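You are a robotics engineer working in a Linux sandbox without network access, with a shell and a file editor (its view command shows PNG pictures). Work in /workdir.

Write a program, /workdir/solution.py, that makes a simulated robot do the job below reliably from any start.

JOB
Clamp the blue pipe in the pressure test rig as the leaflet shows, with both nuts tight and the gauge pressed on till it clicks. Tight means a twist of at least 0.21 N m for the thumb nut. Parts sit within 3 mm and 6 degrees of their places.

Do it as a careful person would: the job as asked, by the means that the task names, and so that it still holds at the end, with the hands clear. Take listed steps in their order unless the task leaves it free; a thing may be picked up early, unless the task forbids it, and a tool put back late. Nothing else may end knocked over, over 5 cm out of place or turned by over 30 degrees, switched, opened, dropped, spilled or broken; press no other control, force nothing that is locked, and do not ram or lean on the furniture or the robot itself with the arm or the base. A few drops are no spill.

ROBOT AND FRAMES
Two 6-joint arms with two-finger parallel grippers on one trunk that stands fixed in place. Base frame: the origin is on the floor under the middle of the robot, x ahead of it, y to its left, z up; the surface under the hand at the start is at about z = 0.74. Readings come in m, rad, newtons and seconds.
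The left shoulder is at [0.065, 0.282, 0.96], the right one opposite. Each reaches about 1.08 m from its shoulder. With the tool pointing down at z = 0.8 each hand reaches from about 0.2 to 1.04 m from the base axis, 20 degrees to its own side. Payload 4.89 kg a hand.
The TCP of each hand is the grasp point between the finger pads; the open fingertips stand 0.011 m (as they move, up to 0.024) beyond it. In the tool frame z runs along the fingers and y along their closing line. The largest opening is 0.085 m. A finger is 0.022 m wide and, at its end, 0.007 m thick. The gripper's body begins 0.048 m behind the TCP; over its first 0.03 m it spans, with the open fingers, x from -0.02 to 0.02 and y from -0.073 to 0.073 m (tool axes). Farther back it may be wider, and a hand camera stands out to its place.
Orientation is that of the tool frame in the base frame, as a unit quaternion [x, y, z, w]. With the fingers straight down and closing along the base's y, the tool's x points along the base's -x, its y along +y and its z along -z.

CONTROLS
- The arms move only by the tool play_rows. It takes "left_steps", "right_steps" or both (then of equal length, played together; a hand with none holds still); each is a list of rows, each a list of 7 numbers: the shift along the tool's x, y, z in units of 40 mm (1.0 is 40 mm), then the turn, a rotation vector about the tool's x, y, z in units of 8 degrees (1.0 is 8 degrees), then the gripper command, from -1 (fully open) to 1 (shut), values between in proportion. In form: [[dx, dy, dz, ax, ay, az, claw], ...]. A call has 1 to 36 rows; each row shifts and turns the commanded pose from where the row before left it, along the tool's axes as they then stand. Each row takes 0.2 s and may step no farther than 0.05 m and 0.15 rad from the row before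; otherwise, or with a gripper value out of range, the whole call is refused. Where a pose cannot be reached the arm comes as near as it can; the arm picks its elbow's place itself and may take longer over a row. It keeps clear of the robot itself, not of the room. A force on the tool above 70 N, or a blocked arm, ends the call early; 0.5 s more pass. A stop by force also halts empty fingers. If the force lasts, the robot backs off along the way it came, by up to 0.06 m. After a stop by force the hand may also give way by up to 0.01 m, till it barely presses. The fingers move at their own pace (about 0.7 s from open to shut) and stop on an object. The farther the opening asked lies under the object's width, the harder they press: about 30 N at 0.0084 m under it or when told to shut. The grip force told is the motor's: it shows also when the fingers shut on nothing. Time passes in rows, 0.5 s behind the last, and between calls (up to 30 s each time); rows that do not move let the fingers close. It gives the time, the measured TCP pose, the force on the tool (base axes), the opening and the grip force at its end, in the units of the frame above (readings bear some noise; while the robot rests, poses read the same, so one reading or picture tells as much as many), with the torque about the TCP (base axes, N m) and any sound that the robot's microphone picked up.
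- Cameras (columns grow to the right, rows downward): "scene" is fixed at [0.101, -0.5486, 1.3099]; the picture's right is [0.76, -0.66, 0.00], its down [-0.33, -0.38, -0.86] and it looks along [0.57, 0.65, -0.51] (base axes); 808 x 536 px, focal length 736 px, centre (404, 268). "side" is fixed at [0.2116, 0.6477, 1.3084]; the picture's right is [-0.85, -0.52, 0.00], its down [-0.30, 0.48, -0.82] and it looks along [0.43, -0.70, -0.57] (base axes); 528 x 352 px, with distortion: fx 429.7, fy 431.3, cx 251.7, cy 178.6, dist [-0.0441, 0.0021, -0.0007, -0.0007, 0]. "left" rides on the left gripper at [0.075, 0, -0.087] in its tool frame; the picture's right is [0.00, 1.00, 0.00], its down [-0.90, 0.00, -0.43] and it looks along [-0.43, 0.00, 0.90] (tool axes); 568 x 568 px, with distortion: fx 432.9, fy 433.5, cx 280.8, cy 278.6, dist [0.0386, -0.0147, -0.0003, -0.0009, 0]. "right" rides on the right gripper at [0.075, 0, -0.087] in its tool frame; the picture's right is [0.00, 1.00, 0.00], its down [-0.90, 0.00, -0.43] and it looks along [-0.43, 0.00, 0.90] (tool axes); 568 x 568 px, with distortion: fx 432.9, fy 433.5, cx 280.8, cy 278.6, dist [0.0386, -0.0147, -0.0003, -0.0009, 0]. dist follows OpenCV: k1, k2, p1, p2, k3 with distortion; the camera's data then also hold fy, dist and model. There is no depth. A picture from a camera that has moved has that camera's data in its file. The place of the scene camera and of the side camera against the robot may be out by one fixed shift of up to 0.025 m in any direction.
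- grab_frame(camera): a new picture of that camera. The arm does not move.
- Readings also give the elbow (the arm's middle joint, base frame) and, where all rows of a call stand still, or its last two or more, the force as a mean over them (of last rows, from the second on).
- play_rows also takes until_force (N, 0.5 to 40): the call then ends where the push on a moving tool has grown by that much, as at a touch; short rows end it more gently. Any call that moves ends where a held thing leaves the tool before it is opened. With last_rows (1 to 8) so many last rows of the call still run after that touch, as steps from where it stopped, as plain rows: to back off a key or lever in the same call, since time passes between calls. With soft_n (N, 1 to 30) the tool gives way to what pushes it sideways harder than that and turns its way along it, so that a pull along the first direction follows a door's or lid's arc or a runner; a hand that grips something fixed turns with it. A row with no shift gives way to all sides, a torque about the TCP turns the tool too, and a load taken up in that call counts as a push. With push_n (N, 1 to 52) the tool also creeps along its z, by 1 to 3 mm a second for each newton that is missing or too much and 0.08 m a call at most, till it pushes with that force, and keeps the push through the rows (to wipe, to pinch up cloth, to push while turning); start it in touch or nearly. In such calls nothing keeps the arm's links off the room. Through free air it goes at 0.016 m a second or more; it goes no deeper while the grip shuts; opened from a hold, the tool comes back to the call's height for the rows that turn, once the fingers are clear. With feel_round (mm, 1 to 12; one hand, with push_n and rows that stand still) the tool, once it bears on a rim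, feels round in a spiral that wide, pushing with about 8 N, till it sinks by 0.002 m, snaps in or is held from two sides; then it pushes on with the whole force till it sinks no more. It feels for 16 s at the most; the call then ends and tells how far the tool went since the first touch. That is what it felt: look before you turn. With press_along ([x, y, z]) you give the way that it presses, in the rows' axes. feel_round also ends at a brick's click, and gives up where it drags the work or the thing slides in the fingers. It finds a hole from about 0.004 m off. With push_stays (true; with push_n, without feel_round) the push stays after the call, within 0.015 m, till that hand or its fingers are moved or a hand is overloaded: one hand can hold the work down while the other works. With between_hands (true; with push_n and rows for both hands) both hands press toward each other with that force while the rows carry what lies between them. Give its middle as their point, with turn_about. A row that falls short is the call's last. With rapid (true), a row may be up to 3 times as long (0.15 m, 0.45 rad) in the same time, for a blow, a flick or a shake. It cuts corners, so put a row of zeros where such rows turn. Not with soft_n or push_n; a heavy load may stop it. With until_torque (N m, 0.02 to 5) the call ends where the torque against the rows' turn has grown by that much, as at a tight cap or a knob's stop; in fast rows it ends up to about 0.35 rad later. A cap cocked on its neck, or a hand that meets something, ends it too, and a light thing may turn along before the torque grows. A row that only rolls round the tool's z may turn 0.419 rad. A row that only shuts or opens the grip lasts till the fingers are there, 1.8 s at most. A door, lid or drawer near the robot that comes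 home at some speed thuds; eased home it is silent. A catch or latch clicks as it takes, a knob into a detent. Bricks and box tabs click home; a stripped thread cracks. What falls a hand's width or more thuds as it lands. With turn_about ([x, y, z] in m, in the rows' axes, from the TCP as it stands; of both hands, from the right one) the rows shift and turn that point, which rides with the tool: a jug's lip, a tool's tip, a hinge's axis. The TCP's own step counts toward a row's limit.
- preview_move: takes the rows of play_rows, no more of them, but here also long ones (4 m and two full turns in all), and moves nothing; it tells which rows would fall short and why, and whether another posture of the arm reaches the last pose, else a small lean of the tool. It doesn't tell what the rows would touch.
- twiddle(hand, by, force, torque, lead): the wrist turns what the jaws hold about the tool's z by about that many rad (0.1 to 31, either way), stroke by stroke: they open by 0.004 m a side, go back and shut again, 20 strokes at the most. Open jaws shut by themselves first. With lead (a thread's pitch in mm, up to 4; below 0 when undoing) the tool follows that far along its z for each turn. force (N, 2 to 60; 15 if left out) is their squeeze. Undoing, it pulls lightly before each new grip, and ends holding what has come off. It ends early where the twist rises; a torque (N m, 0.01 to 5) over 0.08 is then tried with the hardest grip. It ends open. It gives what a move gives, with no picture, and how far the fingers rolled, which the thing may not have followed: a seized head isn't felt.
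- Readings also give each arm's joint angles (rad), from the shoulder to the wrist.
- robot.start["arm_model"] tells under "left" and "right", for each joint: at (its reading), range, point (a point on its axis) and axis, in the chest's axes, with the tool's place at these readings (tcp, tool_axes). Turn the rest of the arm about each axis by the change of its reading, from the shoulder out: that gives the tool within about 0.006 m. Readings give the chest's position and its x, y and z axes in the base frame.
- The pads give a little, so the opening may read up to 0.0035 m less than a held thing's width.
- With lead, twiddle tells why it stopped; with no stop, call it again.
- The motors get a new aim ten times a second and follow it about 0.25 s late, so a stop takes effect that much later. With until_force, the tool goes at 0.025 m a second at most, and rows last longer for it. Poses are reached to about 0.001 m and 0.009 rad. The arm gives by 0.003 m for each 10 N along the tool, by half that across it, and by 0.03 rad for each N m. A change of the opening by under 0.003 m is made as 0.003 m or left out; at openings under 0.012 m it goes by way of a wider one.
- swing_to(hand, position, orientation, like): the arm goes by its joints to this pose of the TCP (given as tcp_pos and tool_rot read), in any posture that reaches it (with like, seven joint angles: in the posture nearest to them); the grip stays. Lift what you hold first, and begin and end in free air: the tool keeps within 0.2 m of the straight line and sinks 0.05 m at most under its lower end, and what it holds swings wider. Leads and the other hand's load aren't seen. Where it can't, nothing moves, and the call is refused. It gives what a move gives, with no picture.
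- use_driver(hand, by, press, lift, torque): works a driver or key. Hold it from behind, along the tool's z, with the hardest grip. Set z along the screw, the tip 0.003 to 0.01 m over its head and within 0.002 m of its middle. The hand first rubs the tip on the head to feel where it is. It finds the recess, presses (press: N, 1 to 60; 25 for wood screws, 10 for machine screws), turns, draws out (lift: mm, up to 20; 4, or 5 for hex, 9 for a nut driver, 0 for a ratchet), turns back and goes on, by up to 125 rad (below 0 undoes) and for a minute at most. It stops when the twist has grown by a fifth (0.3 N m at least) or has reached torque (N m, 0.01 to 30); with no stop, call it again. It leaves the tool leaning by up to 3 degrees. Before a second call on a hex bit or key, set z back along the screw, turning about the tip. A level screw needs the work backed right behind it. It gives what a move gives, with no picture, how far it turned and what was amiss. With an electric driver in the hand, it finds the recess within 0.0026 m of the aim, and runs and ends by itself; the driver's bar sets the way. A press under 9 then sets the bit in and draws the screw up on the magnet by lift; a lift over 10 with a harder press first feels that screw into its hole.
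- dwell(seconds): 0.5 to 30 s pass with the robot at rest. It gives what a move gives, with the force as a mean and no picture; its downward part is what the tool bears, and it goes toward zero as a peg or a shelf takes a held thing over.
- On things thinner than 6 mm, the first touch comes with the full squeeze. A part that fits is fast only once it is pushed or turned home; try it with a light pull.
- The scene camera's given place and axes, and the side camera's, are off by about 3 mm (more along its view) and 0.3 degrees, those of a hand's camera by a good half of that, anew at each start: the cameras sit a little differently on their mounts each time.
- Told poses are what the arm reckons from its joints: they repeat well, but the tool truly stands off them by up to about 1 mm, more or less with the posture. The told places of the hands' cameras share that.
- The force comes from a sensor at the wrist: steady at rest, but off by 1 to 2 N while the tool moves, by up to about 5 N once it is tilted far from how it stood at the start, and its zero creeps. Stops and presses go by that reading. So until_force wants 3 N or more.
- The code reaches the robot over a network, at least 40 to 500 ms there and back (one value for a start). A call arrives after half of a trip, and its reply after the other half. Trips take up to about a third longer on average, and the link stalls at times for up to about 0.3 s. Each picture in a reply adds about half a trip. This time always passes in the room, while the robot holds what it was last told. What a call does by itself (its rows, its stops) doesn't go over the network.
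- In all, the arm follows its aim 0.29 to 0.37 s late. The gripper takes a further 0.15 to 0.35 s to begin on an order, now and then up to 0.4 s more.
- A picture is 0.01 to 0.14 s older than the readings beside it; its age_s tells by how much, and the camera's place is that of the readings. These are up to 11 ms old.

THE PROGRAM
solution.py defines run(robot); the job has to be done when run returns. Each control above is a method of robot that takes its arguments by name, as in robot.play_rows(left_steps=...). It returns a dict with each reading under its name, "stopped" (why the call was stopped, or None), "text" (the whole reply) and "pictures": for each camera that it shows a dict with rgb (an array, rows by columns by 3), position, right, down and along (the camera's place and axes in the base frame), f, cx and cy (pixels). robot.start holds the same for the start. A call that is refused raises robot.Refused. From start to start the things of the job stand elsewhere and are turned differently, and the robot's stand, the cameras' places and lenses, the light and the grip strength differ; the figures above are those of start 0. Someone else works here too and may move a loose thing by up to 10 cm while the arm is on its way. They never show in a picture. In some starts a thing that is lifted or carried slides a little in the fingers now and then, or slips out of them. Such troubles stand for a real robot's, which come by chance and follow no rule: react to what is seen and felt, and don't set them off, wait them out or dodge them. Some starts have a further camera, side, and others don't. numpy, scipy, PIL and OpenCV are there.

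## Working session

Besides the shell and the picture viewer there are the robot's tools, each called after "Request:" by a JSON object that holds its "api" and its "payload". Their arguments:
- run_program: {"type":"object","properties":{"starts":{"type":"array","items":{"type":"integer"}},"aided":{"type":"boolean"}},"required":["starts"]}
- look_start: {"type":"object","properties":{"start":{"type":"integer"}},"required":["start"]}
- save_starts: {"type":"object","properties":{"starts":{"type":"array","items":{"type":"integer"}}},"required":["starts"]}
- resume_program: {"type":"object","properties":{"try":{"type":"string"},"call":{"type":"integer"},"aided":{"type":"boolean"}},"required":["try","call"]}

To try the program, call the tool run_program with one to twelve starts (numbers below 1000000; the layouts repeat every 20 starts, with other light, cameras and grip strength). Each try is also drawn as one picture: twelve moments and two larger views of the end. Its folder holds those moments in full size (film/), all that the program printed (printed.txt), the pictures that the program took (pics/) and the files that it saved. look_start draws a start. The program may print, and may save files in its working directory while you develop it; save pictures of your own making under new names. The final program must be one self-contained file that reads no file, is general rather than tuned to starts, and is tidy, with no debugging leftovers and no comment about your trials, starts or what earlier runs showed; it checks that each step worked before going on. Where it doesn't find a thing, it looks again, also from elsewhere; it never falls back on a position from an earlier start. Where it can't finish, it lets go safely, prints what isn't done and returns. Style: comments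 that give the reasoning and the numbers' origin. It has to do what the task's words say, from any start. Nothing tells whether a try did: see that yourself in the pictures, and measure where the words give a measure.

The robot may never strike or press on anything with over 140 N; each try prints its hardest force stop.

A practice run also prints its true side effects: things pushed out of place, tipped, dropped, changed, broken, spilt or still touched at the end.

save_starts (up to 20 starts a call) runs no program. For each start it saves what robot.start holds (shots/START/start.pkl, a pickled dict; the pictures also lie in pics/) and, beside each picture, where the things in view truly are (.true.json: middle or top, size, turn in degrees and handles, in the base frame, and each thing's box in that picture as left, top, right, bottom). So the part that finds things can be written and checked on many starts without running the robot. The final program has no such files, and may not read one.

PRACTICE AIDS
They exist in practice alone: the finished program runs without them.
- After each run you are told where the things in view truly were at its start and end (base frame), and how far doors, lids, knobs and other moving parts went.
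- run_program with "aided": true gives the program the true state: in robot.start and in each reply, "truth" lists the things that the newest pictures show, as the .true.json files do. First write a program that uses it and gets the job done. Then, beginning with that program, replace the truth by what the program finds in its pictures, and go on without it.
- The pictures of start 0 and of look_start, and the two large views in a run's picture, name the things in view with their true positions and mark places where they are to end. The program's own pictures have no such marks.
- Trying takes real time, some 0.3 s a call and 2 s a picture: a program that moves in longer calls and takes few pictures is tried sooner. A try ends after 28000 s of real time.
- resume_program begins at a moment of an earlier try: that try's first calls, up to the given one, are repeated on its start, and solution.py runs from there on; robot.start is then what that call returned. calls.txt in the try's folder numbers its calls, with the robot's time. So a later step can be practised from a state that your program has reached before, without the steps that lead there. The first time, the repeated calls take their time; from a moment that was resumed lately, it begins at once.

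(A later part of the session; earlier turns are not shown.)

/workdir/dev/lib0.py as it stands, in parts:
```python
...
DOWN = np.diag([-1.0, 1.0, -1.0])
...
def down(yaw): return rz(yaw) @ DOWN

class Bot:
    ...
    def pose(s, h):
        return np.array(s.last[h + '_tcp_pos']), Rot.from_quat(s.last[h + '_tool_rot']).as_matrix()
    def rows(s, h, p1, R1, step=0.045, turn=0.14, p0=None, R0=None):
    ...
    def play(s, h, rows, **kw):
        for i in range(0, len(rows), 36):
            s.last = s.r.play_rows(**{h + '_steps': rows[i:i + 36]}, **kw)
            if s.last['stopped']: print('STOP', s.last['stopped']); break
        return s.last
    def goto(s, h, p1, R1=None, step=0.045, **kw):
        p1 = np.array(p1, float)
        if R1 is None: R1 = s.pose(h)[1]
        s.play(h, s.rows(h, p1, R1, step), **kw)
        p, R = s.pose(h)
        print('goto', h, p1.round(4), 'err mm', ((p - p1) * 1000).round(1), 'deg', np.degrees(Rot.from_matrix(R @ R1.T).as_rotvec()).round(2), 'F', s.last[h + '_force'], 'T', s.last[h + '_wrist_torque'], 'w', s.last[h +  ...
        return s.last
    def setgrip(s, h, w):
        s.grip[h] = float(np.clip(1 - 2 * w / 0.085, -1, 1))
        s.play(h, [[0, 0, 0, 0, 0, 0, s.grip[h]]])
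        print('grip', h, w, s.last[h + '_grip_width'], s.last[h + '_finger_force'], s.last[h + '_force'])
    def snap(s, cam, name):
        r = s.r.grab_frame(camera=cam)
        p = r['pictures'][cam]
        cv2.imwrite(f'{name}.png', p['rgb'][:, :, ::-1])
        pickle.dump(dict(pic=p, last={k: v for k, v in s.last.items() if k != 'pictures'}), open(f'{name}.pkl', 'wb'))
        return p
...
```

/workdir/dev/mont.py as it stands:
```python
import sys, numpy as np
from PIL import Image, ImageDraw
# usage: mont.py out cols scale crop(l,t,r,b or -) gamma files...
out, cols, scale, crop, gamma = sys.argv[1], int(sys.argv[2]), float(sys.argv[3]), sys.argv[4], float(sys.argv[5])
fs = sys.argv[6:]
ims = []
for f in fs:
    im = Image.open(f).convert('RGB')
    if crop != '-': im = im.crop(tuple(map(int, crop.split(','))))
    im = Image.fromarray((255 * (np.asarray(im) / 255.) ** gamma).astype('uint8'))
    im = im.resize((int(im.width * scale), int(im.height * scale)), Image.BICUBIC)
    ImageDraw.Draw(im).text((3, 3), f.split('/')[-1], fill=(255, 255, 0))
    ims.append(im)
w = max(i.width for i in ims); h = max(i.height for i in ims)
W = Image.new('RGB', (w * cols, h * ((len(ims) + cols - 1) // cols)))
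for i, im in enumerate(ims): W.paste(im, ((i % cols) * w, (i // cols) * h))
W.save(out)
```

View /workdir/tmp/a.png

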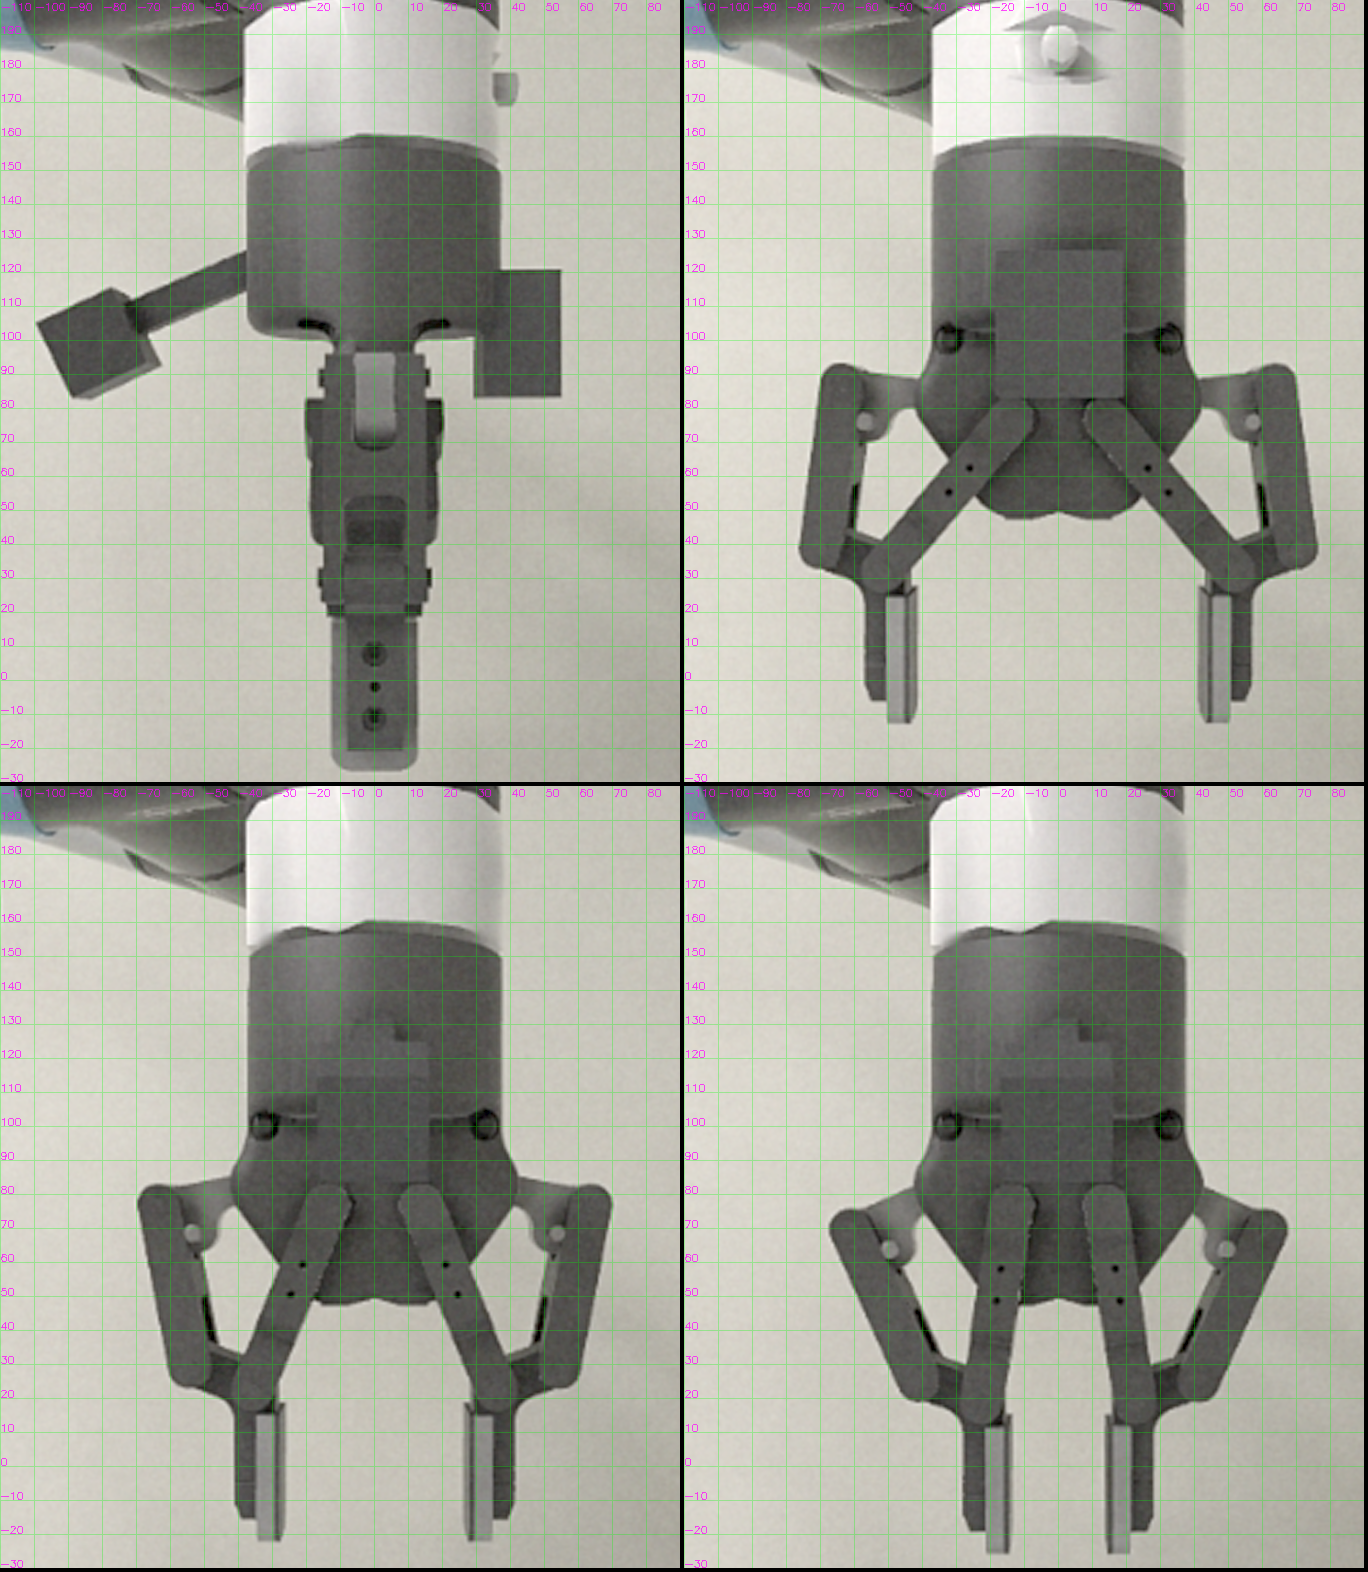

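View /workdir/tmp/b.png

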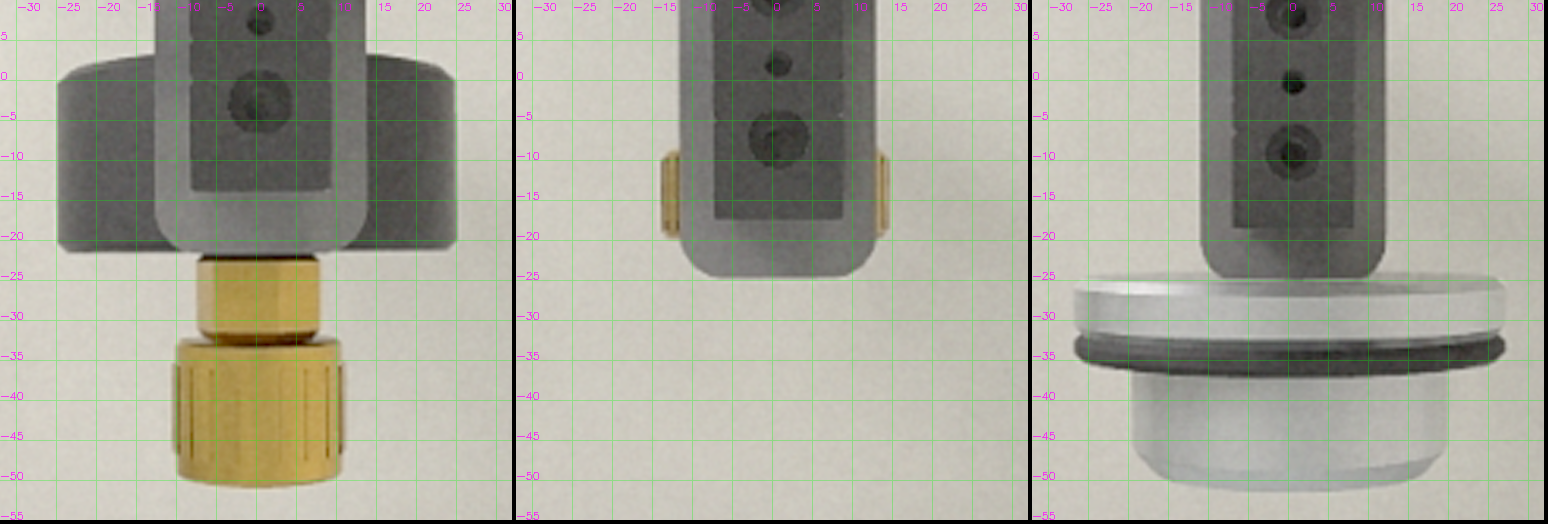

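View /workdir/tmp/c.png

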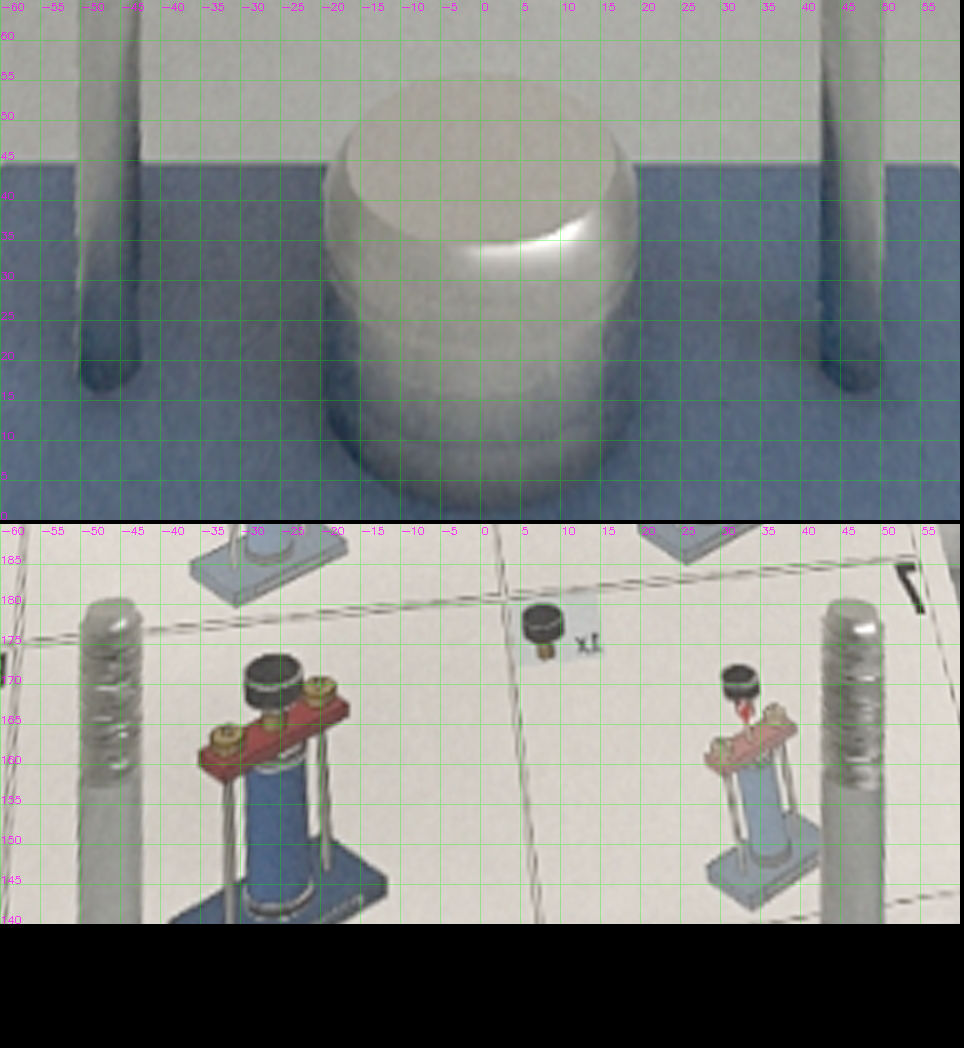

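```bash
cd /workdir; cat > dev/e4.py <<'EOF'

def run(robot):
    b = Bot(robot)
    T = {}
    for t in robot.start['truth']: T.setdefault(t['name'], t)
    h = 'left'
    b.goto('right', [0.5, -0.5, 1.08])
    cp, cR = b.pose(h)
    def mv(p, R=None, tag='', extra=0, step=0.045, **kw):
        nonlocal cp, cR
        p = np.array(p, float); R = cR if R is None else R
        b.play(h, b.rows(h, p, R, step=step, p0=cp, R0=cR) + [[0] * 6 + [b.grip[h]]] * extra, **kw)
        cp, cR = p, R
        q, Q = b.pose(h)
        print(tag, p.round(4), 'err', ((q - p) * 1000).round(1), np.degrees(Rot.from_matrix(Q @ R.T).as_rotvec()).round(2), 'F', b.last[h + '_force'], 'T', b.last[h + '_wrist_torque'], 'w', b.last[h + '_grip_width'], b.last['t'])
        if b.last['stopped']: cp, cR = q, Q
    for tgt, yaw in [([0.6, 0.1, 1.0], 0), ([0.5, 0.3, 1.05], 50), ([0.7, 0.2, 0.98], -70)]:
        tgt = np.array(tgt)
        mv(tgt, down(np.radians(yaw)), 'far')
        mv(cp, None, 'zero'); mv(cp, None, 'zero', 5)
        for i in range(3):
            mv(cp + tgt - b.pose(h)[0], None, 'corr'); print('     vs target', ((b.pose(h)[0] - tgt) * 1000).round(1))
    p = cp.copy()
    for i in range(6):
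        mv(cp + [0.0002, -0.0003, 0], None, 'tiny'); print('     vs start', ((b.pose(h)[0] - p) * 1000).round(1))
    for i in range(4):
        mv(cp + [0, 0, -0.005], None, 'down')
    ring = T['seal ring']['centre'][:2]; base = T['pipe test base']['centre'][:2]; yaw = np.radians(T['pipe test base']['yaw'])
    mv(ring + [0.95], DOWN); b.setgrip(h, 0.066)
    mv(ring + [0.78]); mv(ring + [0.7635]); b.snap(h, 'r_open')
    for w in [0.057, 0.054, 0.051, 0.048, 0.060, 0.052]:
        b.setgrip(h, w); b.snap(h, f'r_{int(w*1000)}')
    mv(ring + [0.80]); b.snap(h, 'r_lift')
    mv(ring + [0.99]); mv(base + [0.99], down(yaw - np.radians(140))); b.snap(h, 'r_over')
    mv(base + [0.86], step=0.02, until_force=6); b.snap(h, 'r_mid'); b.snap('scene', 's_mid')
    mv(base + [0.815], step=0.02, until_force=6); b.snap(h, 'r_near')
    for i in range(8):
        mv(cp - [0, 0, 0.0042], until_force=8)
        if b.last['stopped']: break
    b.snap(h, 'r_down'); b.snap('scene', 's_down')
    b.setgrip(h, 0.062); b.snap(h, 'r_rel')
    mv(base + [0.99], step=0.03); b.snap(h, 'r_end')
EOF
cat dev/lib0.py dev/e4.py > solution.py
```

```text
(no output)
```

Request:
{"api": "run_program", "payload": {"starts": [4], "aided": true}}

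```text
start 4: the program ran to its end; ended at 102 s after 70 calls; force stops 0; side effects: none; picture: runs/006_start4/film.png
truly, at the start (base frame, m): pipe test base middle [0.631, 0.023, 0.83], turned 103.0 degrees; seal ring middle [0.661, 0.34, 0.745], turned -122.0 degrees; water pipe middle [0.605, 0.226, 0.795], turned 76.0 degrees; end plug middle [0.427, 0.235, 0.766], turned -83.0 degrees; clamp bar middle [0.52, -0.321, 0.746], turned 139.0 degrees; thumb nut middle [0.545, -0.097, 0.747], turned 66.0 degrees; thumb nut middle [0.764, -0.408, 0.747], turned -67.0 degrees; pressure gauge middle [0.668, -0.179, 0.765], turned -18.0 degrees; gauge holder middle [0.66, -0.31, 0.751], turned -90.0 degrees
truly, at the end (base frame, m): pipe test base middle [0.631, 0.023, 0.83], turned 103.0 degrees; seal ring middle [0.661, 0.342, 0.745], turned -123.0 degrees; water pipe middle [0.605, 0.226, 0.795], turned 76.0 degrees; end plug middle [0.427, 0.235, 0.766], turned -83.0 degrees; clamp bar middle [0.52, -0.321, 0.746], turned 139.0 degrees; thumb nut middle [0.545, -0.097, 0.747], turned 66.0 degrees; thumb nut middle [0.764, -0.408, 0.747], turned -67.0 degrees; pressure gauge middle [0.668, -0.179, 0.765], turned -18.0 degrees; leaflet middle [0.891, 0.012, 0.873], turned -90.0 degrees; gauge holder middle [0.66, -0.31, 0.751], turned -90.0 degrees
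 -0.07, 0.0] w 0.0851 43.6
down [0.7012 0.1979 0.9609] err [-0.4  0.9 -0.8] [0.04 0.25 0.11] F [0.0, 0.4, 0.4] T [-0.05, -0.01, 0.0] w 0.0851 44.9
 [0.661 0.34  0.95 ] err [-0.2  0.2 -0.7] [-0.34 -0.11  0.11] F [0.4, -0.3, -0.5] T [0.05, 0.04, -0.01] w 0.0851 47.7
grip left 0.066 0.0664 0.1 [0.4, -0.4, -0.7]
 [0.661 0.34  0.78 ] err [-0.1  0.4 -0.5] [-0.23  0.    0.11] F [0.3, 1.0, 0.9] T [-0.12, 0.04, 0.02] w 0.0664 51.3
 [0.661  0.34   0.7635] err [ 0.3  0.3 -0.6] [-0.23 -0.11  0.11] F [0.4, 0.2, 0.3] T [-0.01, 0.07, 0.01] w 0.0664 52.5
grip left 0.057 0.0573 0.1 [0.5, 0.4, 0.3]
grip left 0.054 0.0544 0.1 [0.6, 0.2, 0.6]
grip left 0.051 0.0509 0.6 [0.5, 0.1, 0.6]
grip left 0.048 0.0472 1.6 [0.0, 0.1, 1.1]
grip left 0.06 0.06 0.0 [0.5, 0.0, 0.4]
grip left 0.052 0.0512 1.0 [0.0, -0.1, 1.1]
 [0.661 0.34  0.8  ] err [ 0.3  0.5 -0.9] [-0.23 -0.23  0.11] F [0.2, 0.6, -0.5] T [-0.08, 0.04, -0.03] w 0.0512 68.8
 [0.661 0.34  0.99 ] err [-0.5  0.3 -1.1] [-0.11  0.    0.11] F [0.3, 0.4, -1.1] T [-0.04, 0.05, -0.03] w 0.0509 71.5
 [0.631 0.023 0.99 ] err [ 0.   0.  -0.6] [ 0.07 -0.14  0.17] F [0.3, 0.7, -0.6] T [-0.09, 0.07, -0.01] w 0.0509 74.1
 [0.631 0.023 0.86 ] err [-0.4 -0.3 -0.9] [-0.18 -0.18  0.17] F [0.1, -0.3, 0.3] T [0.06, 0.01, 0.01] w 0.0509 81.0
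 [0.631 0.023 0.815] err [-0.1  0.4 -0.7] [-0.18 -0.18  0.17] F [0.1, 0.6, -0.2] T [-0.07, 0.01, 0.01] w 0.0509 85.0
 [0.631  0.023  0.8108] err [-0.1  0.5 -1.1] [-0.18 -0.18  0.17] F [-0.2, -0.4, 0.4] T [0.06, -0.04, 0.0] w 0.0509 86.9
 [0.631  0.023  0.8066] err [-0.1  0.3 -0.9] [-0.18 -0.18  0.17] F [0.7, -0.1, 0.4] T [0.02, 0.1, 0.02] w 0.0509 88.1
 [0.631  0.023  0.8024] err [-0.3  0.3 -0.7] [-0.18 -0.18  0.17] F [0.3, 0.3, 0.2] T [-0.04, 0.04, 0.02] w 0.0509 89.5
 [0.631  0.023  0.7982] err [-0.1  0.2 -0.8] [-0.18 -0.18  0.17] F [-0.3, 0.0, 0.3] T [0.01, -0.04, 0.01] w 0.0509 90.8
 [0.631 0.023 0.794] err [ 0.2  0.2 -0.8] [-0.18 -0.18  0.17] F [0.2, 0.1, 0.7] T [-0.01, 0.02, 0.01] w 0.0509 92.1
 [0.631  0.023  0.7898] err [ 0.   0.4 -0.8] [-0.18 -0.18  0.17] F [0.2, 0.5, 0.2] T [-0.06, 0.03, 0.0] w 0.0509 93.3
 [0.631  0.023  0.7856] err [-0.1  0.2 -0.5] [-0.18 -0.18  0.17] F [0.2, 0.6, 0.4] T [-0.06, 0.02, 0.02] w 0.0509 94.6
 [0.631  0.023  0.7814] err [-0.1  0.3 -0.7] [-0.18 -0.18  0.17] F [0.3, 0.8, 1.1] T [-0.11, 0.04, 0.02] w 0.0509 95.9
grip left 0.062 0.0616 0.0 [0.3, 0.6, 1.0]
 [0.631 0.023 0.99 ] err [-0.7  0.2 -1.3] [-0.18 -0.18  0.17] F [-0.1, 0.2, 0.0] T [-0.01, -0.02, -0.02] w 0.0616 101.6
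```

```bash
cd /workdir; R=runs/006_start4; head -40 $R/printed.txt; python3 dev/mont.py tmp/a.png 4 0.72 - 0.6 $R/r_{open,57,54,51,48,60,52,lift,over,mid,near,down,rel,end}.png;  python3 dev/mont.py tmp/b.png 2 2 230,50,530,380 0.7 $R/s_{mid,down}.png
```

```text
goto right [ 0.5  -0.5   1.08] err mm [ 0.1 -0.1  0.2] deg [ 0.23 -0.11  0.  ] F [0.0, 0.1, -0.3] T [-0.02, 0.01, 0.0] w 0.0851 t 1.7
far [0.6 0.1 1. ] err [-0.8  0.1  0.4] [0.11 0.11 0.  ] F [0.3, 0.6, -0.1] T [-0.1, 0.05, 0.01] w 0.0851 3.6
zero [0.6 0.1 1. ] err [-0.2  0.1  0. ] [0. 0. 0.] F [0.0, 0.7, -0.2] T [-0.11, 0.0, 0.02] w 0.0851 4.9
zero [0.6 0.1 1. ] err [-0.2  0.1  0. ] [0. 0. 0.] F [0.1, 1.0, -0.2] T [-0.14, 0.03, 0.0] w 0.0851 7.2
corr [0.6002 0.0999 1.    ] err [-0.4  0.2  0. ] [0. 0. 0.] F [0.1, 0.9, 0.0] T [-0.13, 0.02, 0.01] w 0.0851 8.4
     vs target [-0.2  0.1  0. ]
corr [0.6004 0.0998 1.    ] err [-0.6  0.3  0. ] [0. 0. 0.] F [0.2, 0.8, 0.1] T [-0.12, 0.04, 0.02] w 0.0851 9.7
     vs target [-0.2  0.1  0. ]
corr [0.6006 0.0997 1.    ] err [0.1 0.2 0. ] [0. 0. 0.] F [-0.3, 0.7, 0.0] T [-0.11, -0.02, 0.01] w 0.0851 11.0
     vs target [ 0.7 -0.1  0. ]
far [0.5  0.3  1.05] err [-0.8  0.5 -0.1] [ 0.05 -0.1   0.05] F [0.3, -0.1, -0.7] T [0.03, 0.03, 0.0] w 0.0851 13.5
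zero [0.5  0.3  1.05] err [-0.7  0.3  0. ] [0.1  0.05 0.05] F [0.3, -0.2, -0.3] T [0.04, 0.03, 0.0] w 0.0851 14.8
zero [0.5  0.3  1.05] err [-0.7  0.3  0. ] [0.1  0.05 0.05] F [0.4, -0.4, -0.5] T [0.08, 0.05, -0.01] w 0.0851 17.0
corr [0.5007 0.2997 1.05  ] err [-0.4  0.5  0.1] [0.1  0.05 0.05] F [0.5, -0.4, -0.8] T [0.06, 0.07, 0.01] w 0.0851 18.3
     vs target [0.3 0.2 0.1]
corr [0.5004 0.2995 1.0499] err [-0.1  0.7  0.2] [0.1  0.05 0.05] F [0.7, -0.3, -0.8] T [0.06, 0.08, 0.0] w 0.0851 19.5
     vs target [0.3 0.2 0.1]
corr [0.5001 0.2993 1.0498] err [0.2 0.9 0.3] [0.1  0.05 0.05] F [0.6, -0.5, -0.7] T [0.09, 0.08, 0.0] w 0.0851 20.8
     vs target [0.3 0.2 0.1]
far [0.7  0.2  0.98] err [-0.5  0.3 -1.1] [0.2  0.28 0.04] F [0.0, 0.3, -0.5] T [-0.05, 0.01, 0.02] w 0.0851 24.9
zero [0.7  0.2  0.98] err [-0.6  0.5 -1. ] [0.04 0.25 0.11] F [0.0, 0.5, -0.5] T [-0.08, 0.01, 0.02] w 0.0851 26.1
zero [0.7  0.2  0.98] err [-0.6  0.5 -1.1] [0.04 0.25 0.11] F [0.2, 0.5, -0.4] T [-0.07, 0.04, 0.02] w 0.0851 28.4
corr [0.7006 0.1995 0.9811] err [-0.1  0.8 -1.1] [0.04 0.25 0.11] F [0.2, 0.5, -0.6] T [-0.08, 0.04, 0.0] w 0.0851 29.7
     vs target [0.5 0.3 0. ]
corr [0.7001 0.1992 0.9811] err [ 0.   0.3 -0.9] [0.04 0.25 0.11] F [-0.2, 0.2, -0.3] T [-0.03, -0.01, 0.0] w 0.0851 31.0
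     vs target [ 0.1 -0.5  0.2]
corr [0.7    0.1997 0.9809] err [ 0.3  0.4 -0.8] [0.04 0.25 0.11] F [-0.2, -0.3, -0.3] T [0.04, -0.04, 0.0] w 0.0851 32.2
     vs target [0.3 0.1 0.1]
tiny [0.7002 0.1994 0.9809] err [ 0.1  0.6 -0.8] [0.04 0.25 0.11] F [-0.3, 0.2, -0.3] T [-0.02, -0.04, 0.0] w 0.0851 33.5
     vs start [ 0.3  0.3 -0.8]
tiny [0.7004 0.1991 0.9809] err [-0.2  0.2 -0.8] [0.04 0.25 0.11] F [-0.1, 0.1, -0.1] T [0.0, -0.02, 0.01] w 0.0851 34.8
     vs start [ 0.2 -0.4 -0.8]
tiny [0.7006 0.1988 0.9809] err [-0.4  0.7 -0.7] [0.04 0.25 0.11] F [-0.2, -0.1, -0.3] T [0.02, -0.02, 0.01] w 0.0851 36.0
     vs start [ 0.2 -0.2 -0.7]
tiny [0.7008 0.1985 0.9809] err [-0.3 -0.1 -1. ] [0.04 0.25 0.11] F [-0.3, 0.7, -0.3] T [-0.09, -0.03, 0.01] w 0.0851 37.3
     vs start [ 0.5 -1.3 -1. ]
tiny [0.701  0.1982 0.9809] err [-0.5  0.4 -0.8] [0.04 0.25 0.11] F [-0.5, 0.8, -0.2] T [-0.11, -0.06, 0.01] w 0.0851 38.5
     vs start [ 0.5 -1.1 -0.8]
tiny [0.7012 0.1979 0.9809] err [-0.7  0.7 -0.9] [0.04 0.25 0.11] F [-0.4, 0.8, -0.3] T [-0.11, -0.05, 0.0] w 0.0851 39.8
     vs start [ 0.5 -1.1 -0.9]
```

View /workdir/tmp/a.png

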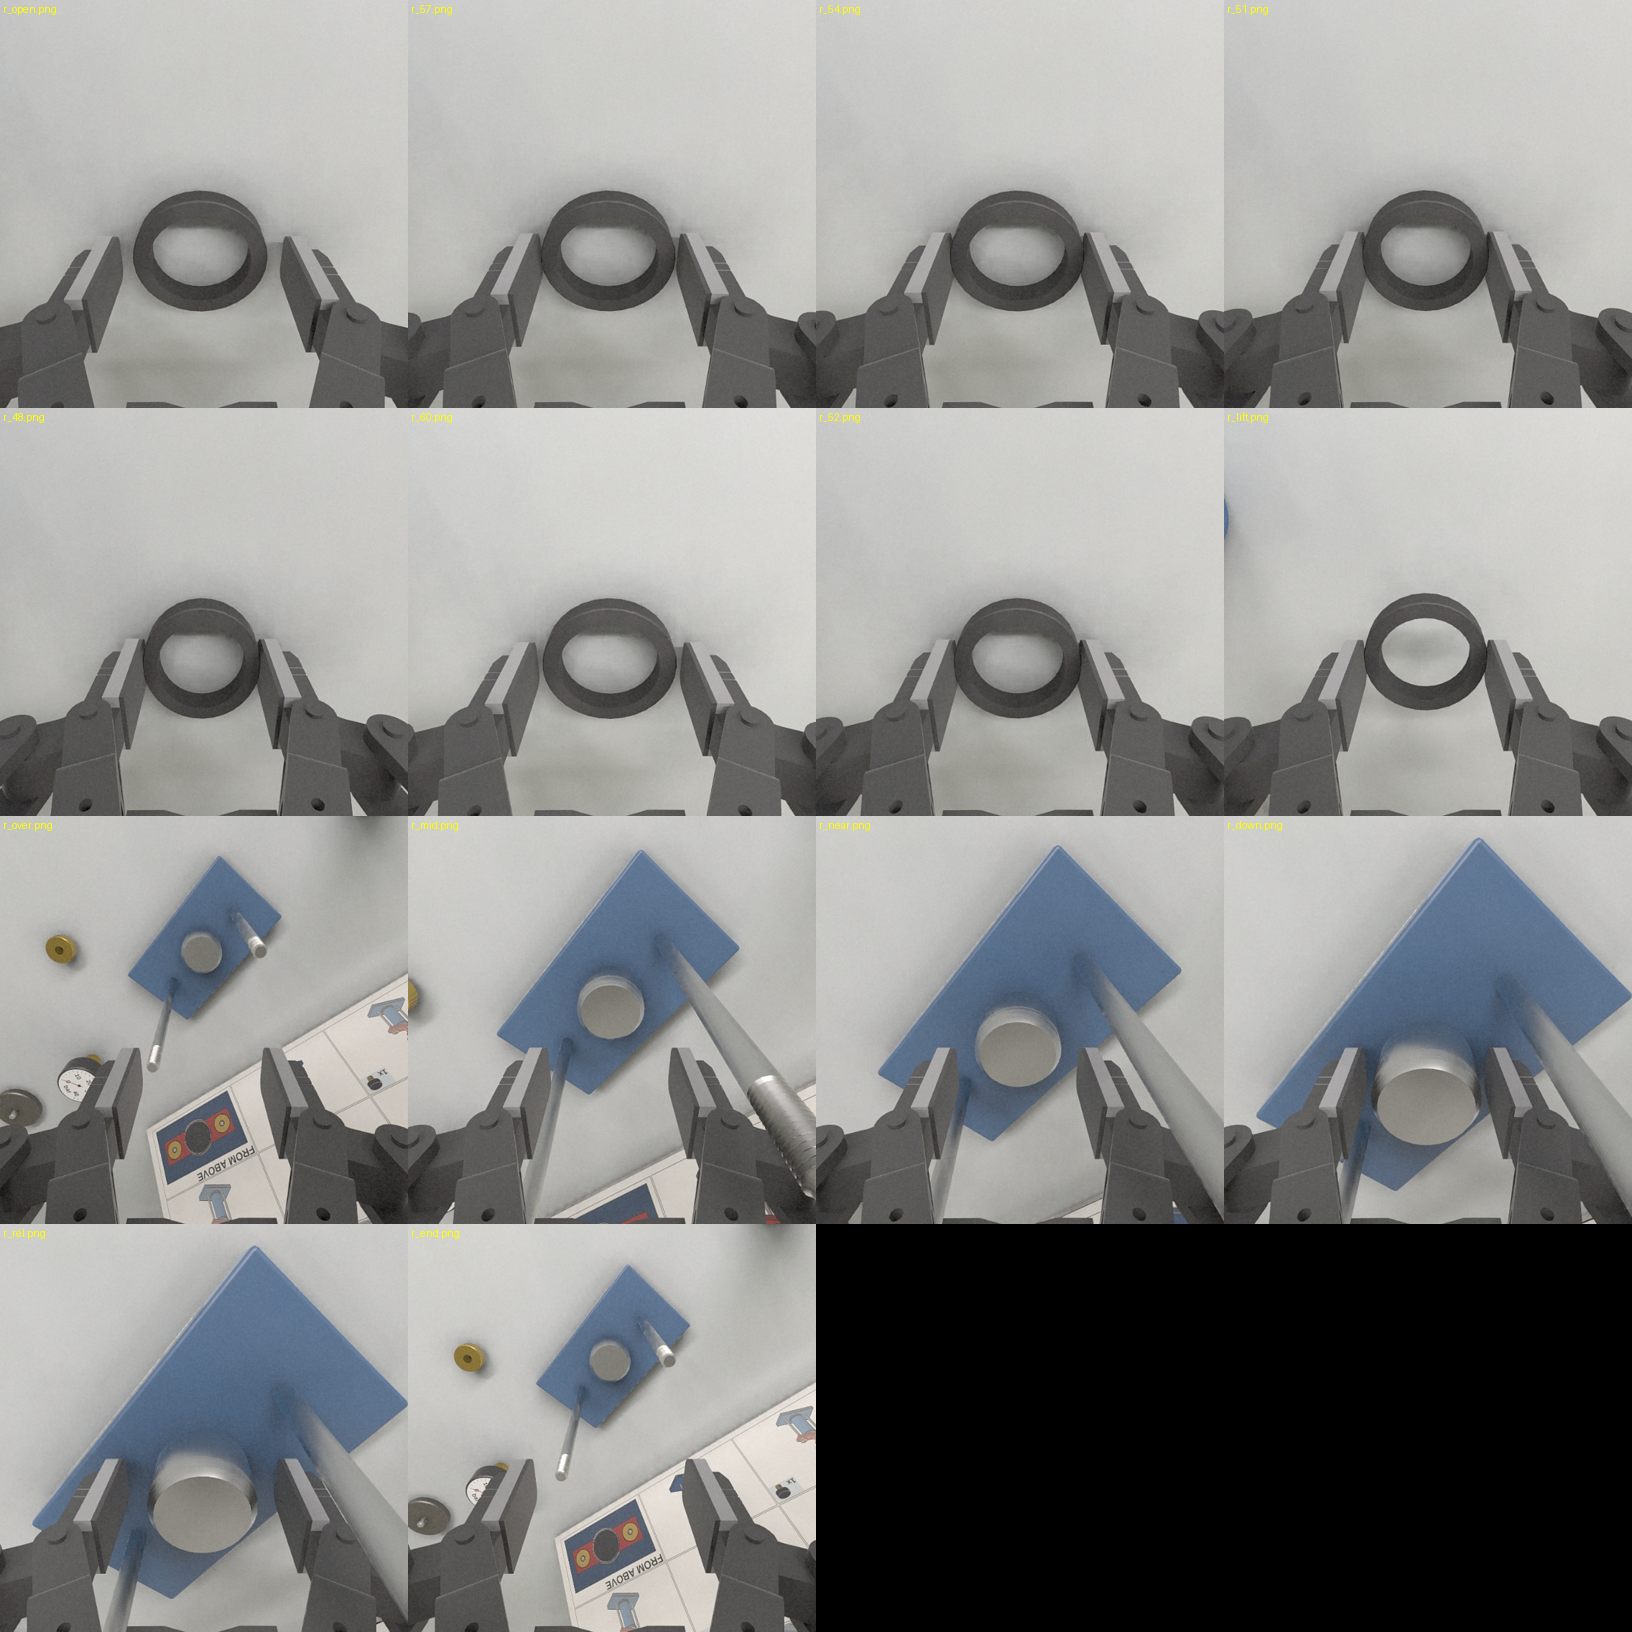

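View /workdir/tmp/b.png

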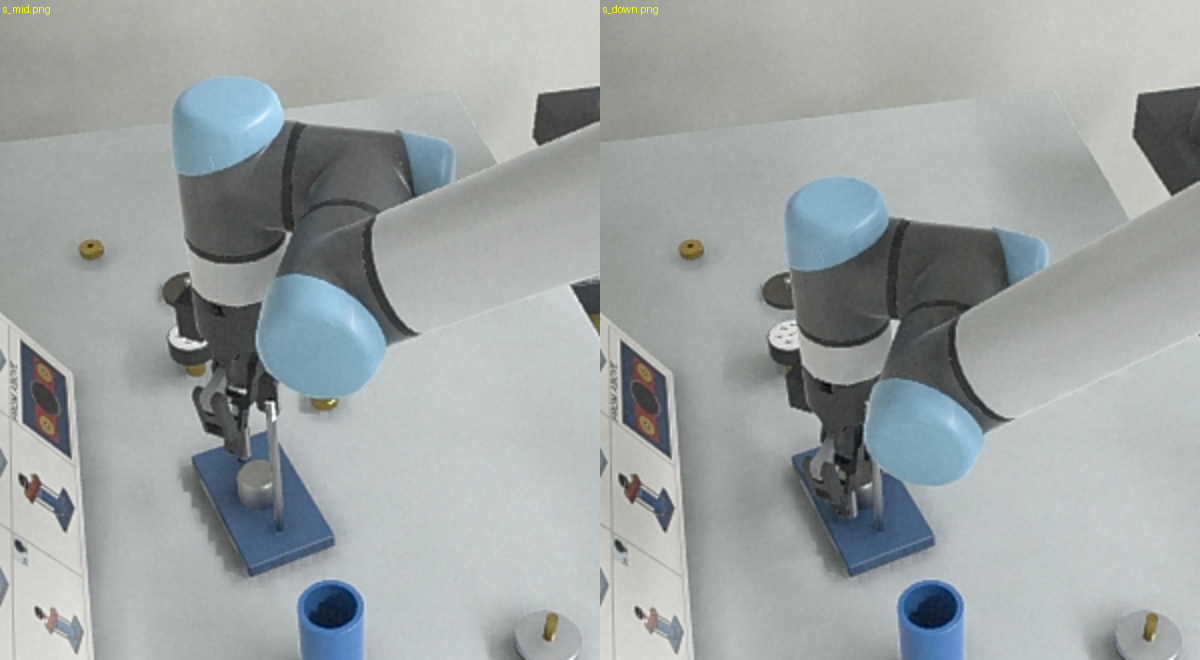

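```bash
cd /workdir; cat > dev/lib1.py <<'EOF'
import numpy as np, cv2, pickle, time
from scipy.spatial.transform import Rotation as Rot

DOWN = np.diag([-1.0, 1.0, -1.0])
CAM_POS = np.array([0.075, 0, -0.087])
CAM_AX = np.array([[0, 1, 0], [-0.9022, 0, -0.4314], [-0.4314, 0, 0.9022]]).T

def rz(a): return Rot.from_rotvec([0, 0, a]).as_matrix()
def ry(a): return Rot.from_rotvec([0, a, 0]).as_matrix()
def down(yaw): return rz(np.radians(yaw)) @ DOWN

class H:
    def __init__(s, robot, h):
        s.r = robot; s.h = h; s.last = robot.start
        w = robot.start[h + '_grip_width']
        s.g = -1.0 if w > 0.084 else (1.0 if robot.start[h + '_finger_force'] > 10 else 1 - 2 * w / 0.085)
        s.p, s.R = s.pose()
    def pose(s):
        return np.array(s.last[s.h + '_tcp_pos']), Rot.from_quat(s.last[s.h + '_tool_rot']).as_matrix()
    def report(s, tag):
        h = s.h; q, Q = s.pose()
        extra = [l for l in s.last['text'].split('\n') if not l.startswith(('t:', 'left_', 'right_', 'chest', 'left joints', 'right joints'))]
        print(tag, q.round(4), 'err', ((q - s.p) * 1000).round(1), np.degrees(Rot.from_matrix(Q @ s.R.T).as_rotvec()).round(1), 'F', s.last[h + '_force'], 'T', s.last[h + '_wrist_torque'], 'w', s.last[h + '_grip_width'], s.last[h + '_finger_force'], 't', s.last['t'], *extra)
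    def mv(s, p1, R1=None, step=0.045, tag='mv', extra=0, **kw):
        p1 = np.array(p1, float); R1 = s.R if R1 is None else R1
        rv = Rot.from_matrix(s.R.T @ R1).as_rotvec()
        n = max(1, int(np.ceil(max(np.linalg.norm(p1 - s.p) / step, np.linalg.norm(rv) / 0.14))))
        rows = []
        for i in range(n):
            Ri = s.R @ Rot.from_rotvec(rv * i / n).as_matrix()
            rows.append([float(x) for x in list(Ri.T @ (p1 - s.p) / n / 0.04) + list(np.degrees(rv / n) / 8) + [s.g]])
        rows += [[0] * 6 + [s.g]] * extra
        s.last = s.r.play_rows(**{s.h + '_steps': rows}, **kw)
        s.p, s.R = p1, R1
        s.report(tag)
        if s.last['stopped'] or 'push_n' in kw or 'soft_n' in kw: s.p, s.R = s.pose()
        return s.last['stopped']
    def grip(s, w):
        s.g = float(np.clip(1 - 2 * w / 0.085, -1, 1))
        s.last = s.r.play_rows(**{s.h + '_steps': [[0] * 6 + [s.g]]})
        s.report(f'grip {w}')
    def snap(s, name, cam=None):
        cam = cam or s.h
        r = s.r.grab_frame(camera=cam)
        p = r['pictures'][cam]
        cv2.imwrite(f'{name}.png', p['rgb'][:, :, ::-1])
        pickle.dump(dict(pic=p, truth=r.get('truth'), last={k: v for k, v in s.last.items() if k != 'pictures'}), open(f'{name}.pkl', 'wb'))
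        return r
    def truth(s, name, tag=''):
        for t in s.r.grab_frame(camera=s.h).get('truth', []):
            if t['name'] == name: print('   truth', tag, t['name'], t['centre'], t['yaw'], t['tilt'], t['foot_top_z'], t['size'])
    def view(s, target, dist, yaw, pitch):
        R = rz(np.radians(yaw)) @ ry(-np.radians(pitch)) @ DOWN
        c = np.array(target) - dist * (R @ CAM_AX[:, 2])
        return c - R @ CAM_POS, R
EOF
cat > dev/e5.py <<'EOF'

def run(robot):
    T = {}
    for t in robot.start['truth']: T.setdefault(t['name'], t)
    L = H(robot, 'left'); Rr = H(robot, 'right')
    Rr.mv([0.5, -0.5, 1.08])
    ring = T['seal ring']['centre'][:2]; base = T['pipe test base']['centre'][:2]; yaw = T['pipe test base']['yaw']
    L.mv(ring + [0.95], DOWN); L.grip(0.066)
    L.mv(ring + [0.7645]); L.grip(0.045); L.snap('r_a')
    L.mv(ring + [0.78]); L.snap('r_b'); L.truth('seal ring')
    L.last = robot.dwell(seconds=10); L.report('dwell'); L.snap('r_c'); L.truth('seal ring')
    L.mv(ring + [0.99]); L.truth('seal ring'); L.mv(base + [0.99], down(yaw - 140)); L.snap('r_over'); L.truth('seal ring')
    L.mv(base + [0.82], step=0.03); L.snap('r_near'); L.truth('seal ring')
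    for i in range(10):
        st = L.mv(L.p - [0, 0, 0.0038], until_force=8); L.truth('seal ring')
        if i in (3, 5): L.snap(f'r_d{i}')
        if st: break
    L.snap('r_down')
    L.grip(0.060); L.snap('r_rel'); L.truth('seal ring')
    L.mv(base + [0.99], step=0.03); L.snap('r_end'); L.truth('seal ring')
EOF
cat dev/lib1.py dev/e5.py > solution.py
```

```text
(no output)
```

Request:
{"api": "run_program", "payload": {"starts": [4], "aided": true}}

```text
start 4: the program ran to its end; ended at 64 s after 49 calls; force stops 0; side effects: none; picture: runs/007_start4/film.png
truly, at the start (base frame, m): pipe test base middle [0.631, 0.023, 0.83], turned 103.0 degrees; seal ring middle [0.661, 0.34, 0.745], turned -122.0 degrees; water pipe middle [0.605, 0.226, 0.795], turned 76.0 degrees; end plug middle [0.427, 0.235, 0.766], turned -83.0 degrees; clamp bar middle [0.52, -0.321, 0.746], turned 139.0 degrees; thumb nut middle [0.545, -0.097, 0.747], turned 66.0 degrees; thumb nut middle [0.764, -0.408, 0.747], turned -67.0 degrees; pressure gauge middle [0.668, -0.179, 0.765], turned -18.0 degrees; gauge holder middle [0.66, -0.31, 0.751], turned -90.0 degrees
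truly, at the end (base frame, m): pipe test base middle [0.631, 0.023, 0.83], turned 103.0 degrees; seal ring middle [0.631, 0.023, 0.768], turned -162.0 degrees; water pipe middle [0.605, 0.226, 0.795], turned 76.0 degrees; end plug middle [0.427, 0.235, 0.766], turned -83.0 degrees; clamp bar middle [0.52, -0.321, 0.746], turned 139.0 degrees; thumb nut middle [0.545, -0.097, 0.747], turned 66.0 degrees; thumb nut middle [0.764, -0.408, 0.747], turned -67.0 degrees; pressure gauge middle [0.668, -0.179, 0.765], turned -18.0 degrees; leaflet middle [0.891, 0.012, 0.873], turned -90.0 degrees; gauge holder middle [0.66, -0.31, 0.751], turned -90.0 degrees
 -0.4  0.4] [-0.  -0.1  0. ] F [0.5, -0.2, 0.3] T [0.04, 0.07, 0.01] w 0.044 0.9 t 36.2
   truth  seal ring [0.632, 0.022, 0.796] -159.0 0 [0.791, 0.801] [0.054, 0.054, 0.01]
mv [0.6313 0.0227 0.8133] err [ 0.3 -0.3  0.9] [-0.  -0.1  0. ] F [0.6, 0.2, -0.2] T [-0.02, 0.07, 0.01] w 0.044 1.3 t 38.0
   truth  seal ring [0.632, 0.022, 0.793] -159.0 0 [0.788, 0.798] [0.054, 0.054, 0.01]
mv [0.6309 0.0225 0.8098] err [-0.1 -0.5  1.2] [-0.  -0.1  0. ] F [-0.1, -0.5, 1.8] T [-0.05, 0.04, 0.02] w 0.044 1.4 t 39.8
   truth  seal ring [0.632, 0.022, 0.79] -159.0 4 [0.783, 0.797] [0.054, 0.054, 0.01]
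mv [0.6313 0.0226 0.8075] err [ 0.3 -0.4  2.7] [ 0.1 -0.1  0. ] F [0.1, 0.5, 5.3] T [-0.06, 0.07, 0.01] w 0.0464 7.1 t 41.7
   truth  seal ring [0.632, 0.022, 0.789] -159.0 6 [0.78, 0.798] [0.054, 0.054, 0.01]
mv [0.6314 0.0232 0.8038] err [0.4 0.2 2.8] [ 0.1 -0.1  0. ] F [-0.1, 2.1, 7.7] T [0.04, -0.01, -0.02] w 0.0456 6.6 t 44.8
   truth  seal ring [0.632, 0.022, 0.789] -160.0 6 [0.78, 0.797] [0.054, 0.054, 0.01]
mv [0.6305 0.0238 0.7978] err [-0.5  0.8  0.6] [ 0.2 -0.1  0. ] F [-1.3, 1.9, 1.1] T [0.01, -0.03, 0.0] w 0.0536 25.9 t 47.4
   truth  seal ring [0.631, 0.023, 0.782] -162.0 7 [0.773, 0.792] [0.054, 0.054, 0.01]
mv [0.6302 0.024  0.7946] err [-0.8  1.   1.2] [ 0.2 -0.1  0. ] F [-1.3, 2.2, 2.4] T [0.03, 0.12, 0.02] w 0.0536 25.9 t 49.9
   truth  seal ring [0.631, 0.023, 0.779] -162.0 7 [0.77, 0.789] [0.054, 0.054, 0.01]
mv [0.6301 0.0238 0.7926] err [-0.9  0.8  3. ] [0.3 0.1 0. ] F [-3.9, 5.0, 6.2] T [0.11, 0.19, 0.01] w 0.0536 25.9 t 51.7
   truth  seal ring [0.631, 0.023, 0.777] -161.0 7 [0.767, 0.786] [0.054, 0.054, 0.01]
mv [0.63   0.0241 0.7892] err [-1.   1.1  3.4] [ 0.4 -0.   0. ] F [-4.5, 5.4, 7.5] T [0.08, 0.1, 0.01] w 0.0536 25.5 t 53.5
   truth  seal ring [0.631, 0.023, 0.773] -161.0 7 [0.763, 0.783] [0.054, 0.054, 0.01]
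mv [0.6298 0.024  0.7852] err [-1.2  1.   3.2] [ 0.4 -0.   0. ] F [-3.5, 4.7, 6.5] T [0.11, 0.13, 0.02] w 0.0536 26.2 t 55.4
   truth  seal ring [0.631, 0.023, 0.769] -162.0 7 [0.76, 0.779] [0.054, 0.054, 0.01]
grip 0.06 [0.63   0.0242 0.7839] err [-1.   1.2  1.9] [ 0.2 -0.1  0. ] F [0.6, 0.4, 0.4] T [-0.06, 0.08, 0.01] w 0.0595 0.0 t 58.6
   truth  seal ring [0.631, 0.023, 0.768] -162.0 7 [0.759, 0.778] [0.054, 0.054, 0.01]
mv [0.6304 0.023  0.9907] err [-0.6  0.   0.7] [ 0.2 -0.1  0. ] F [-0.2, 0.1, 0.0] T [-0.01, -0.02, -0.02] w 0.06 0.0 t 62.2
   truth  seal ring [0.631, 0.023, 0.768] -162.0 7 [0.759, 0.778] [0.054, 0.054, 0.01]
```

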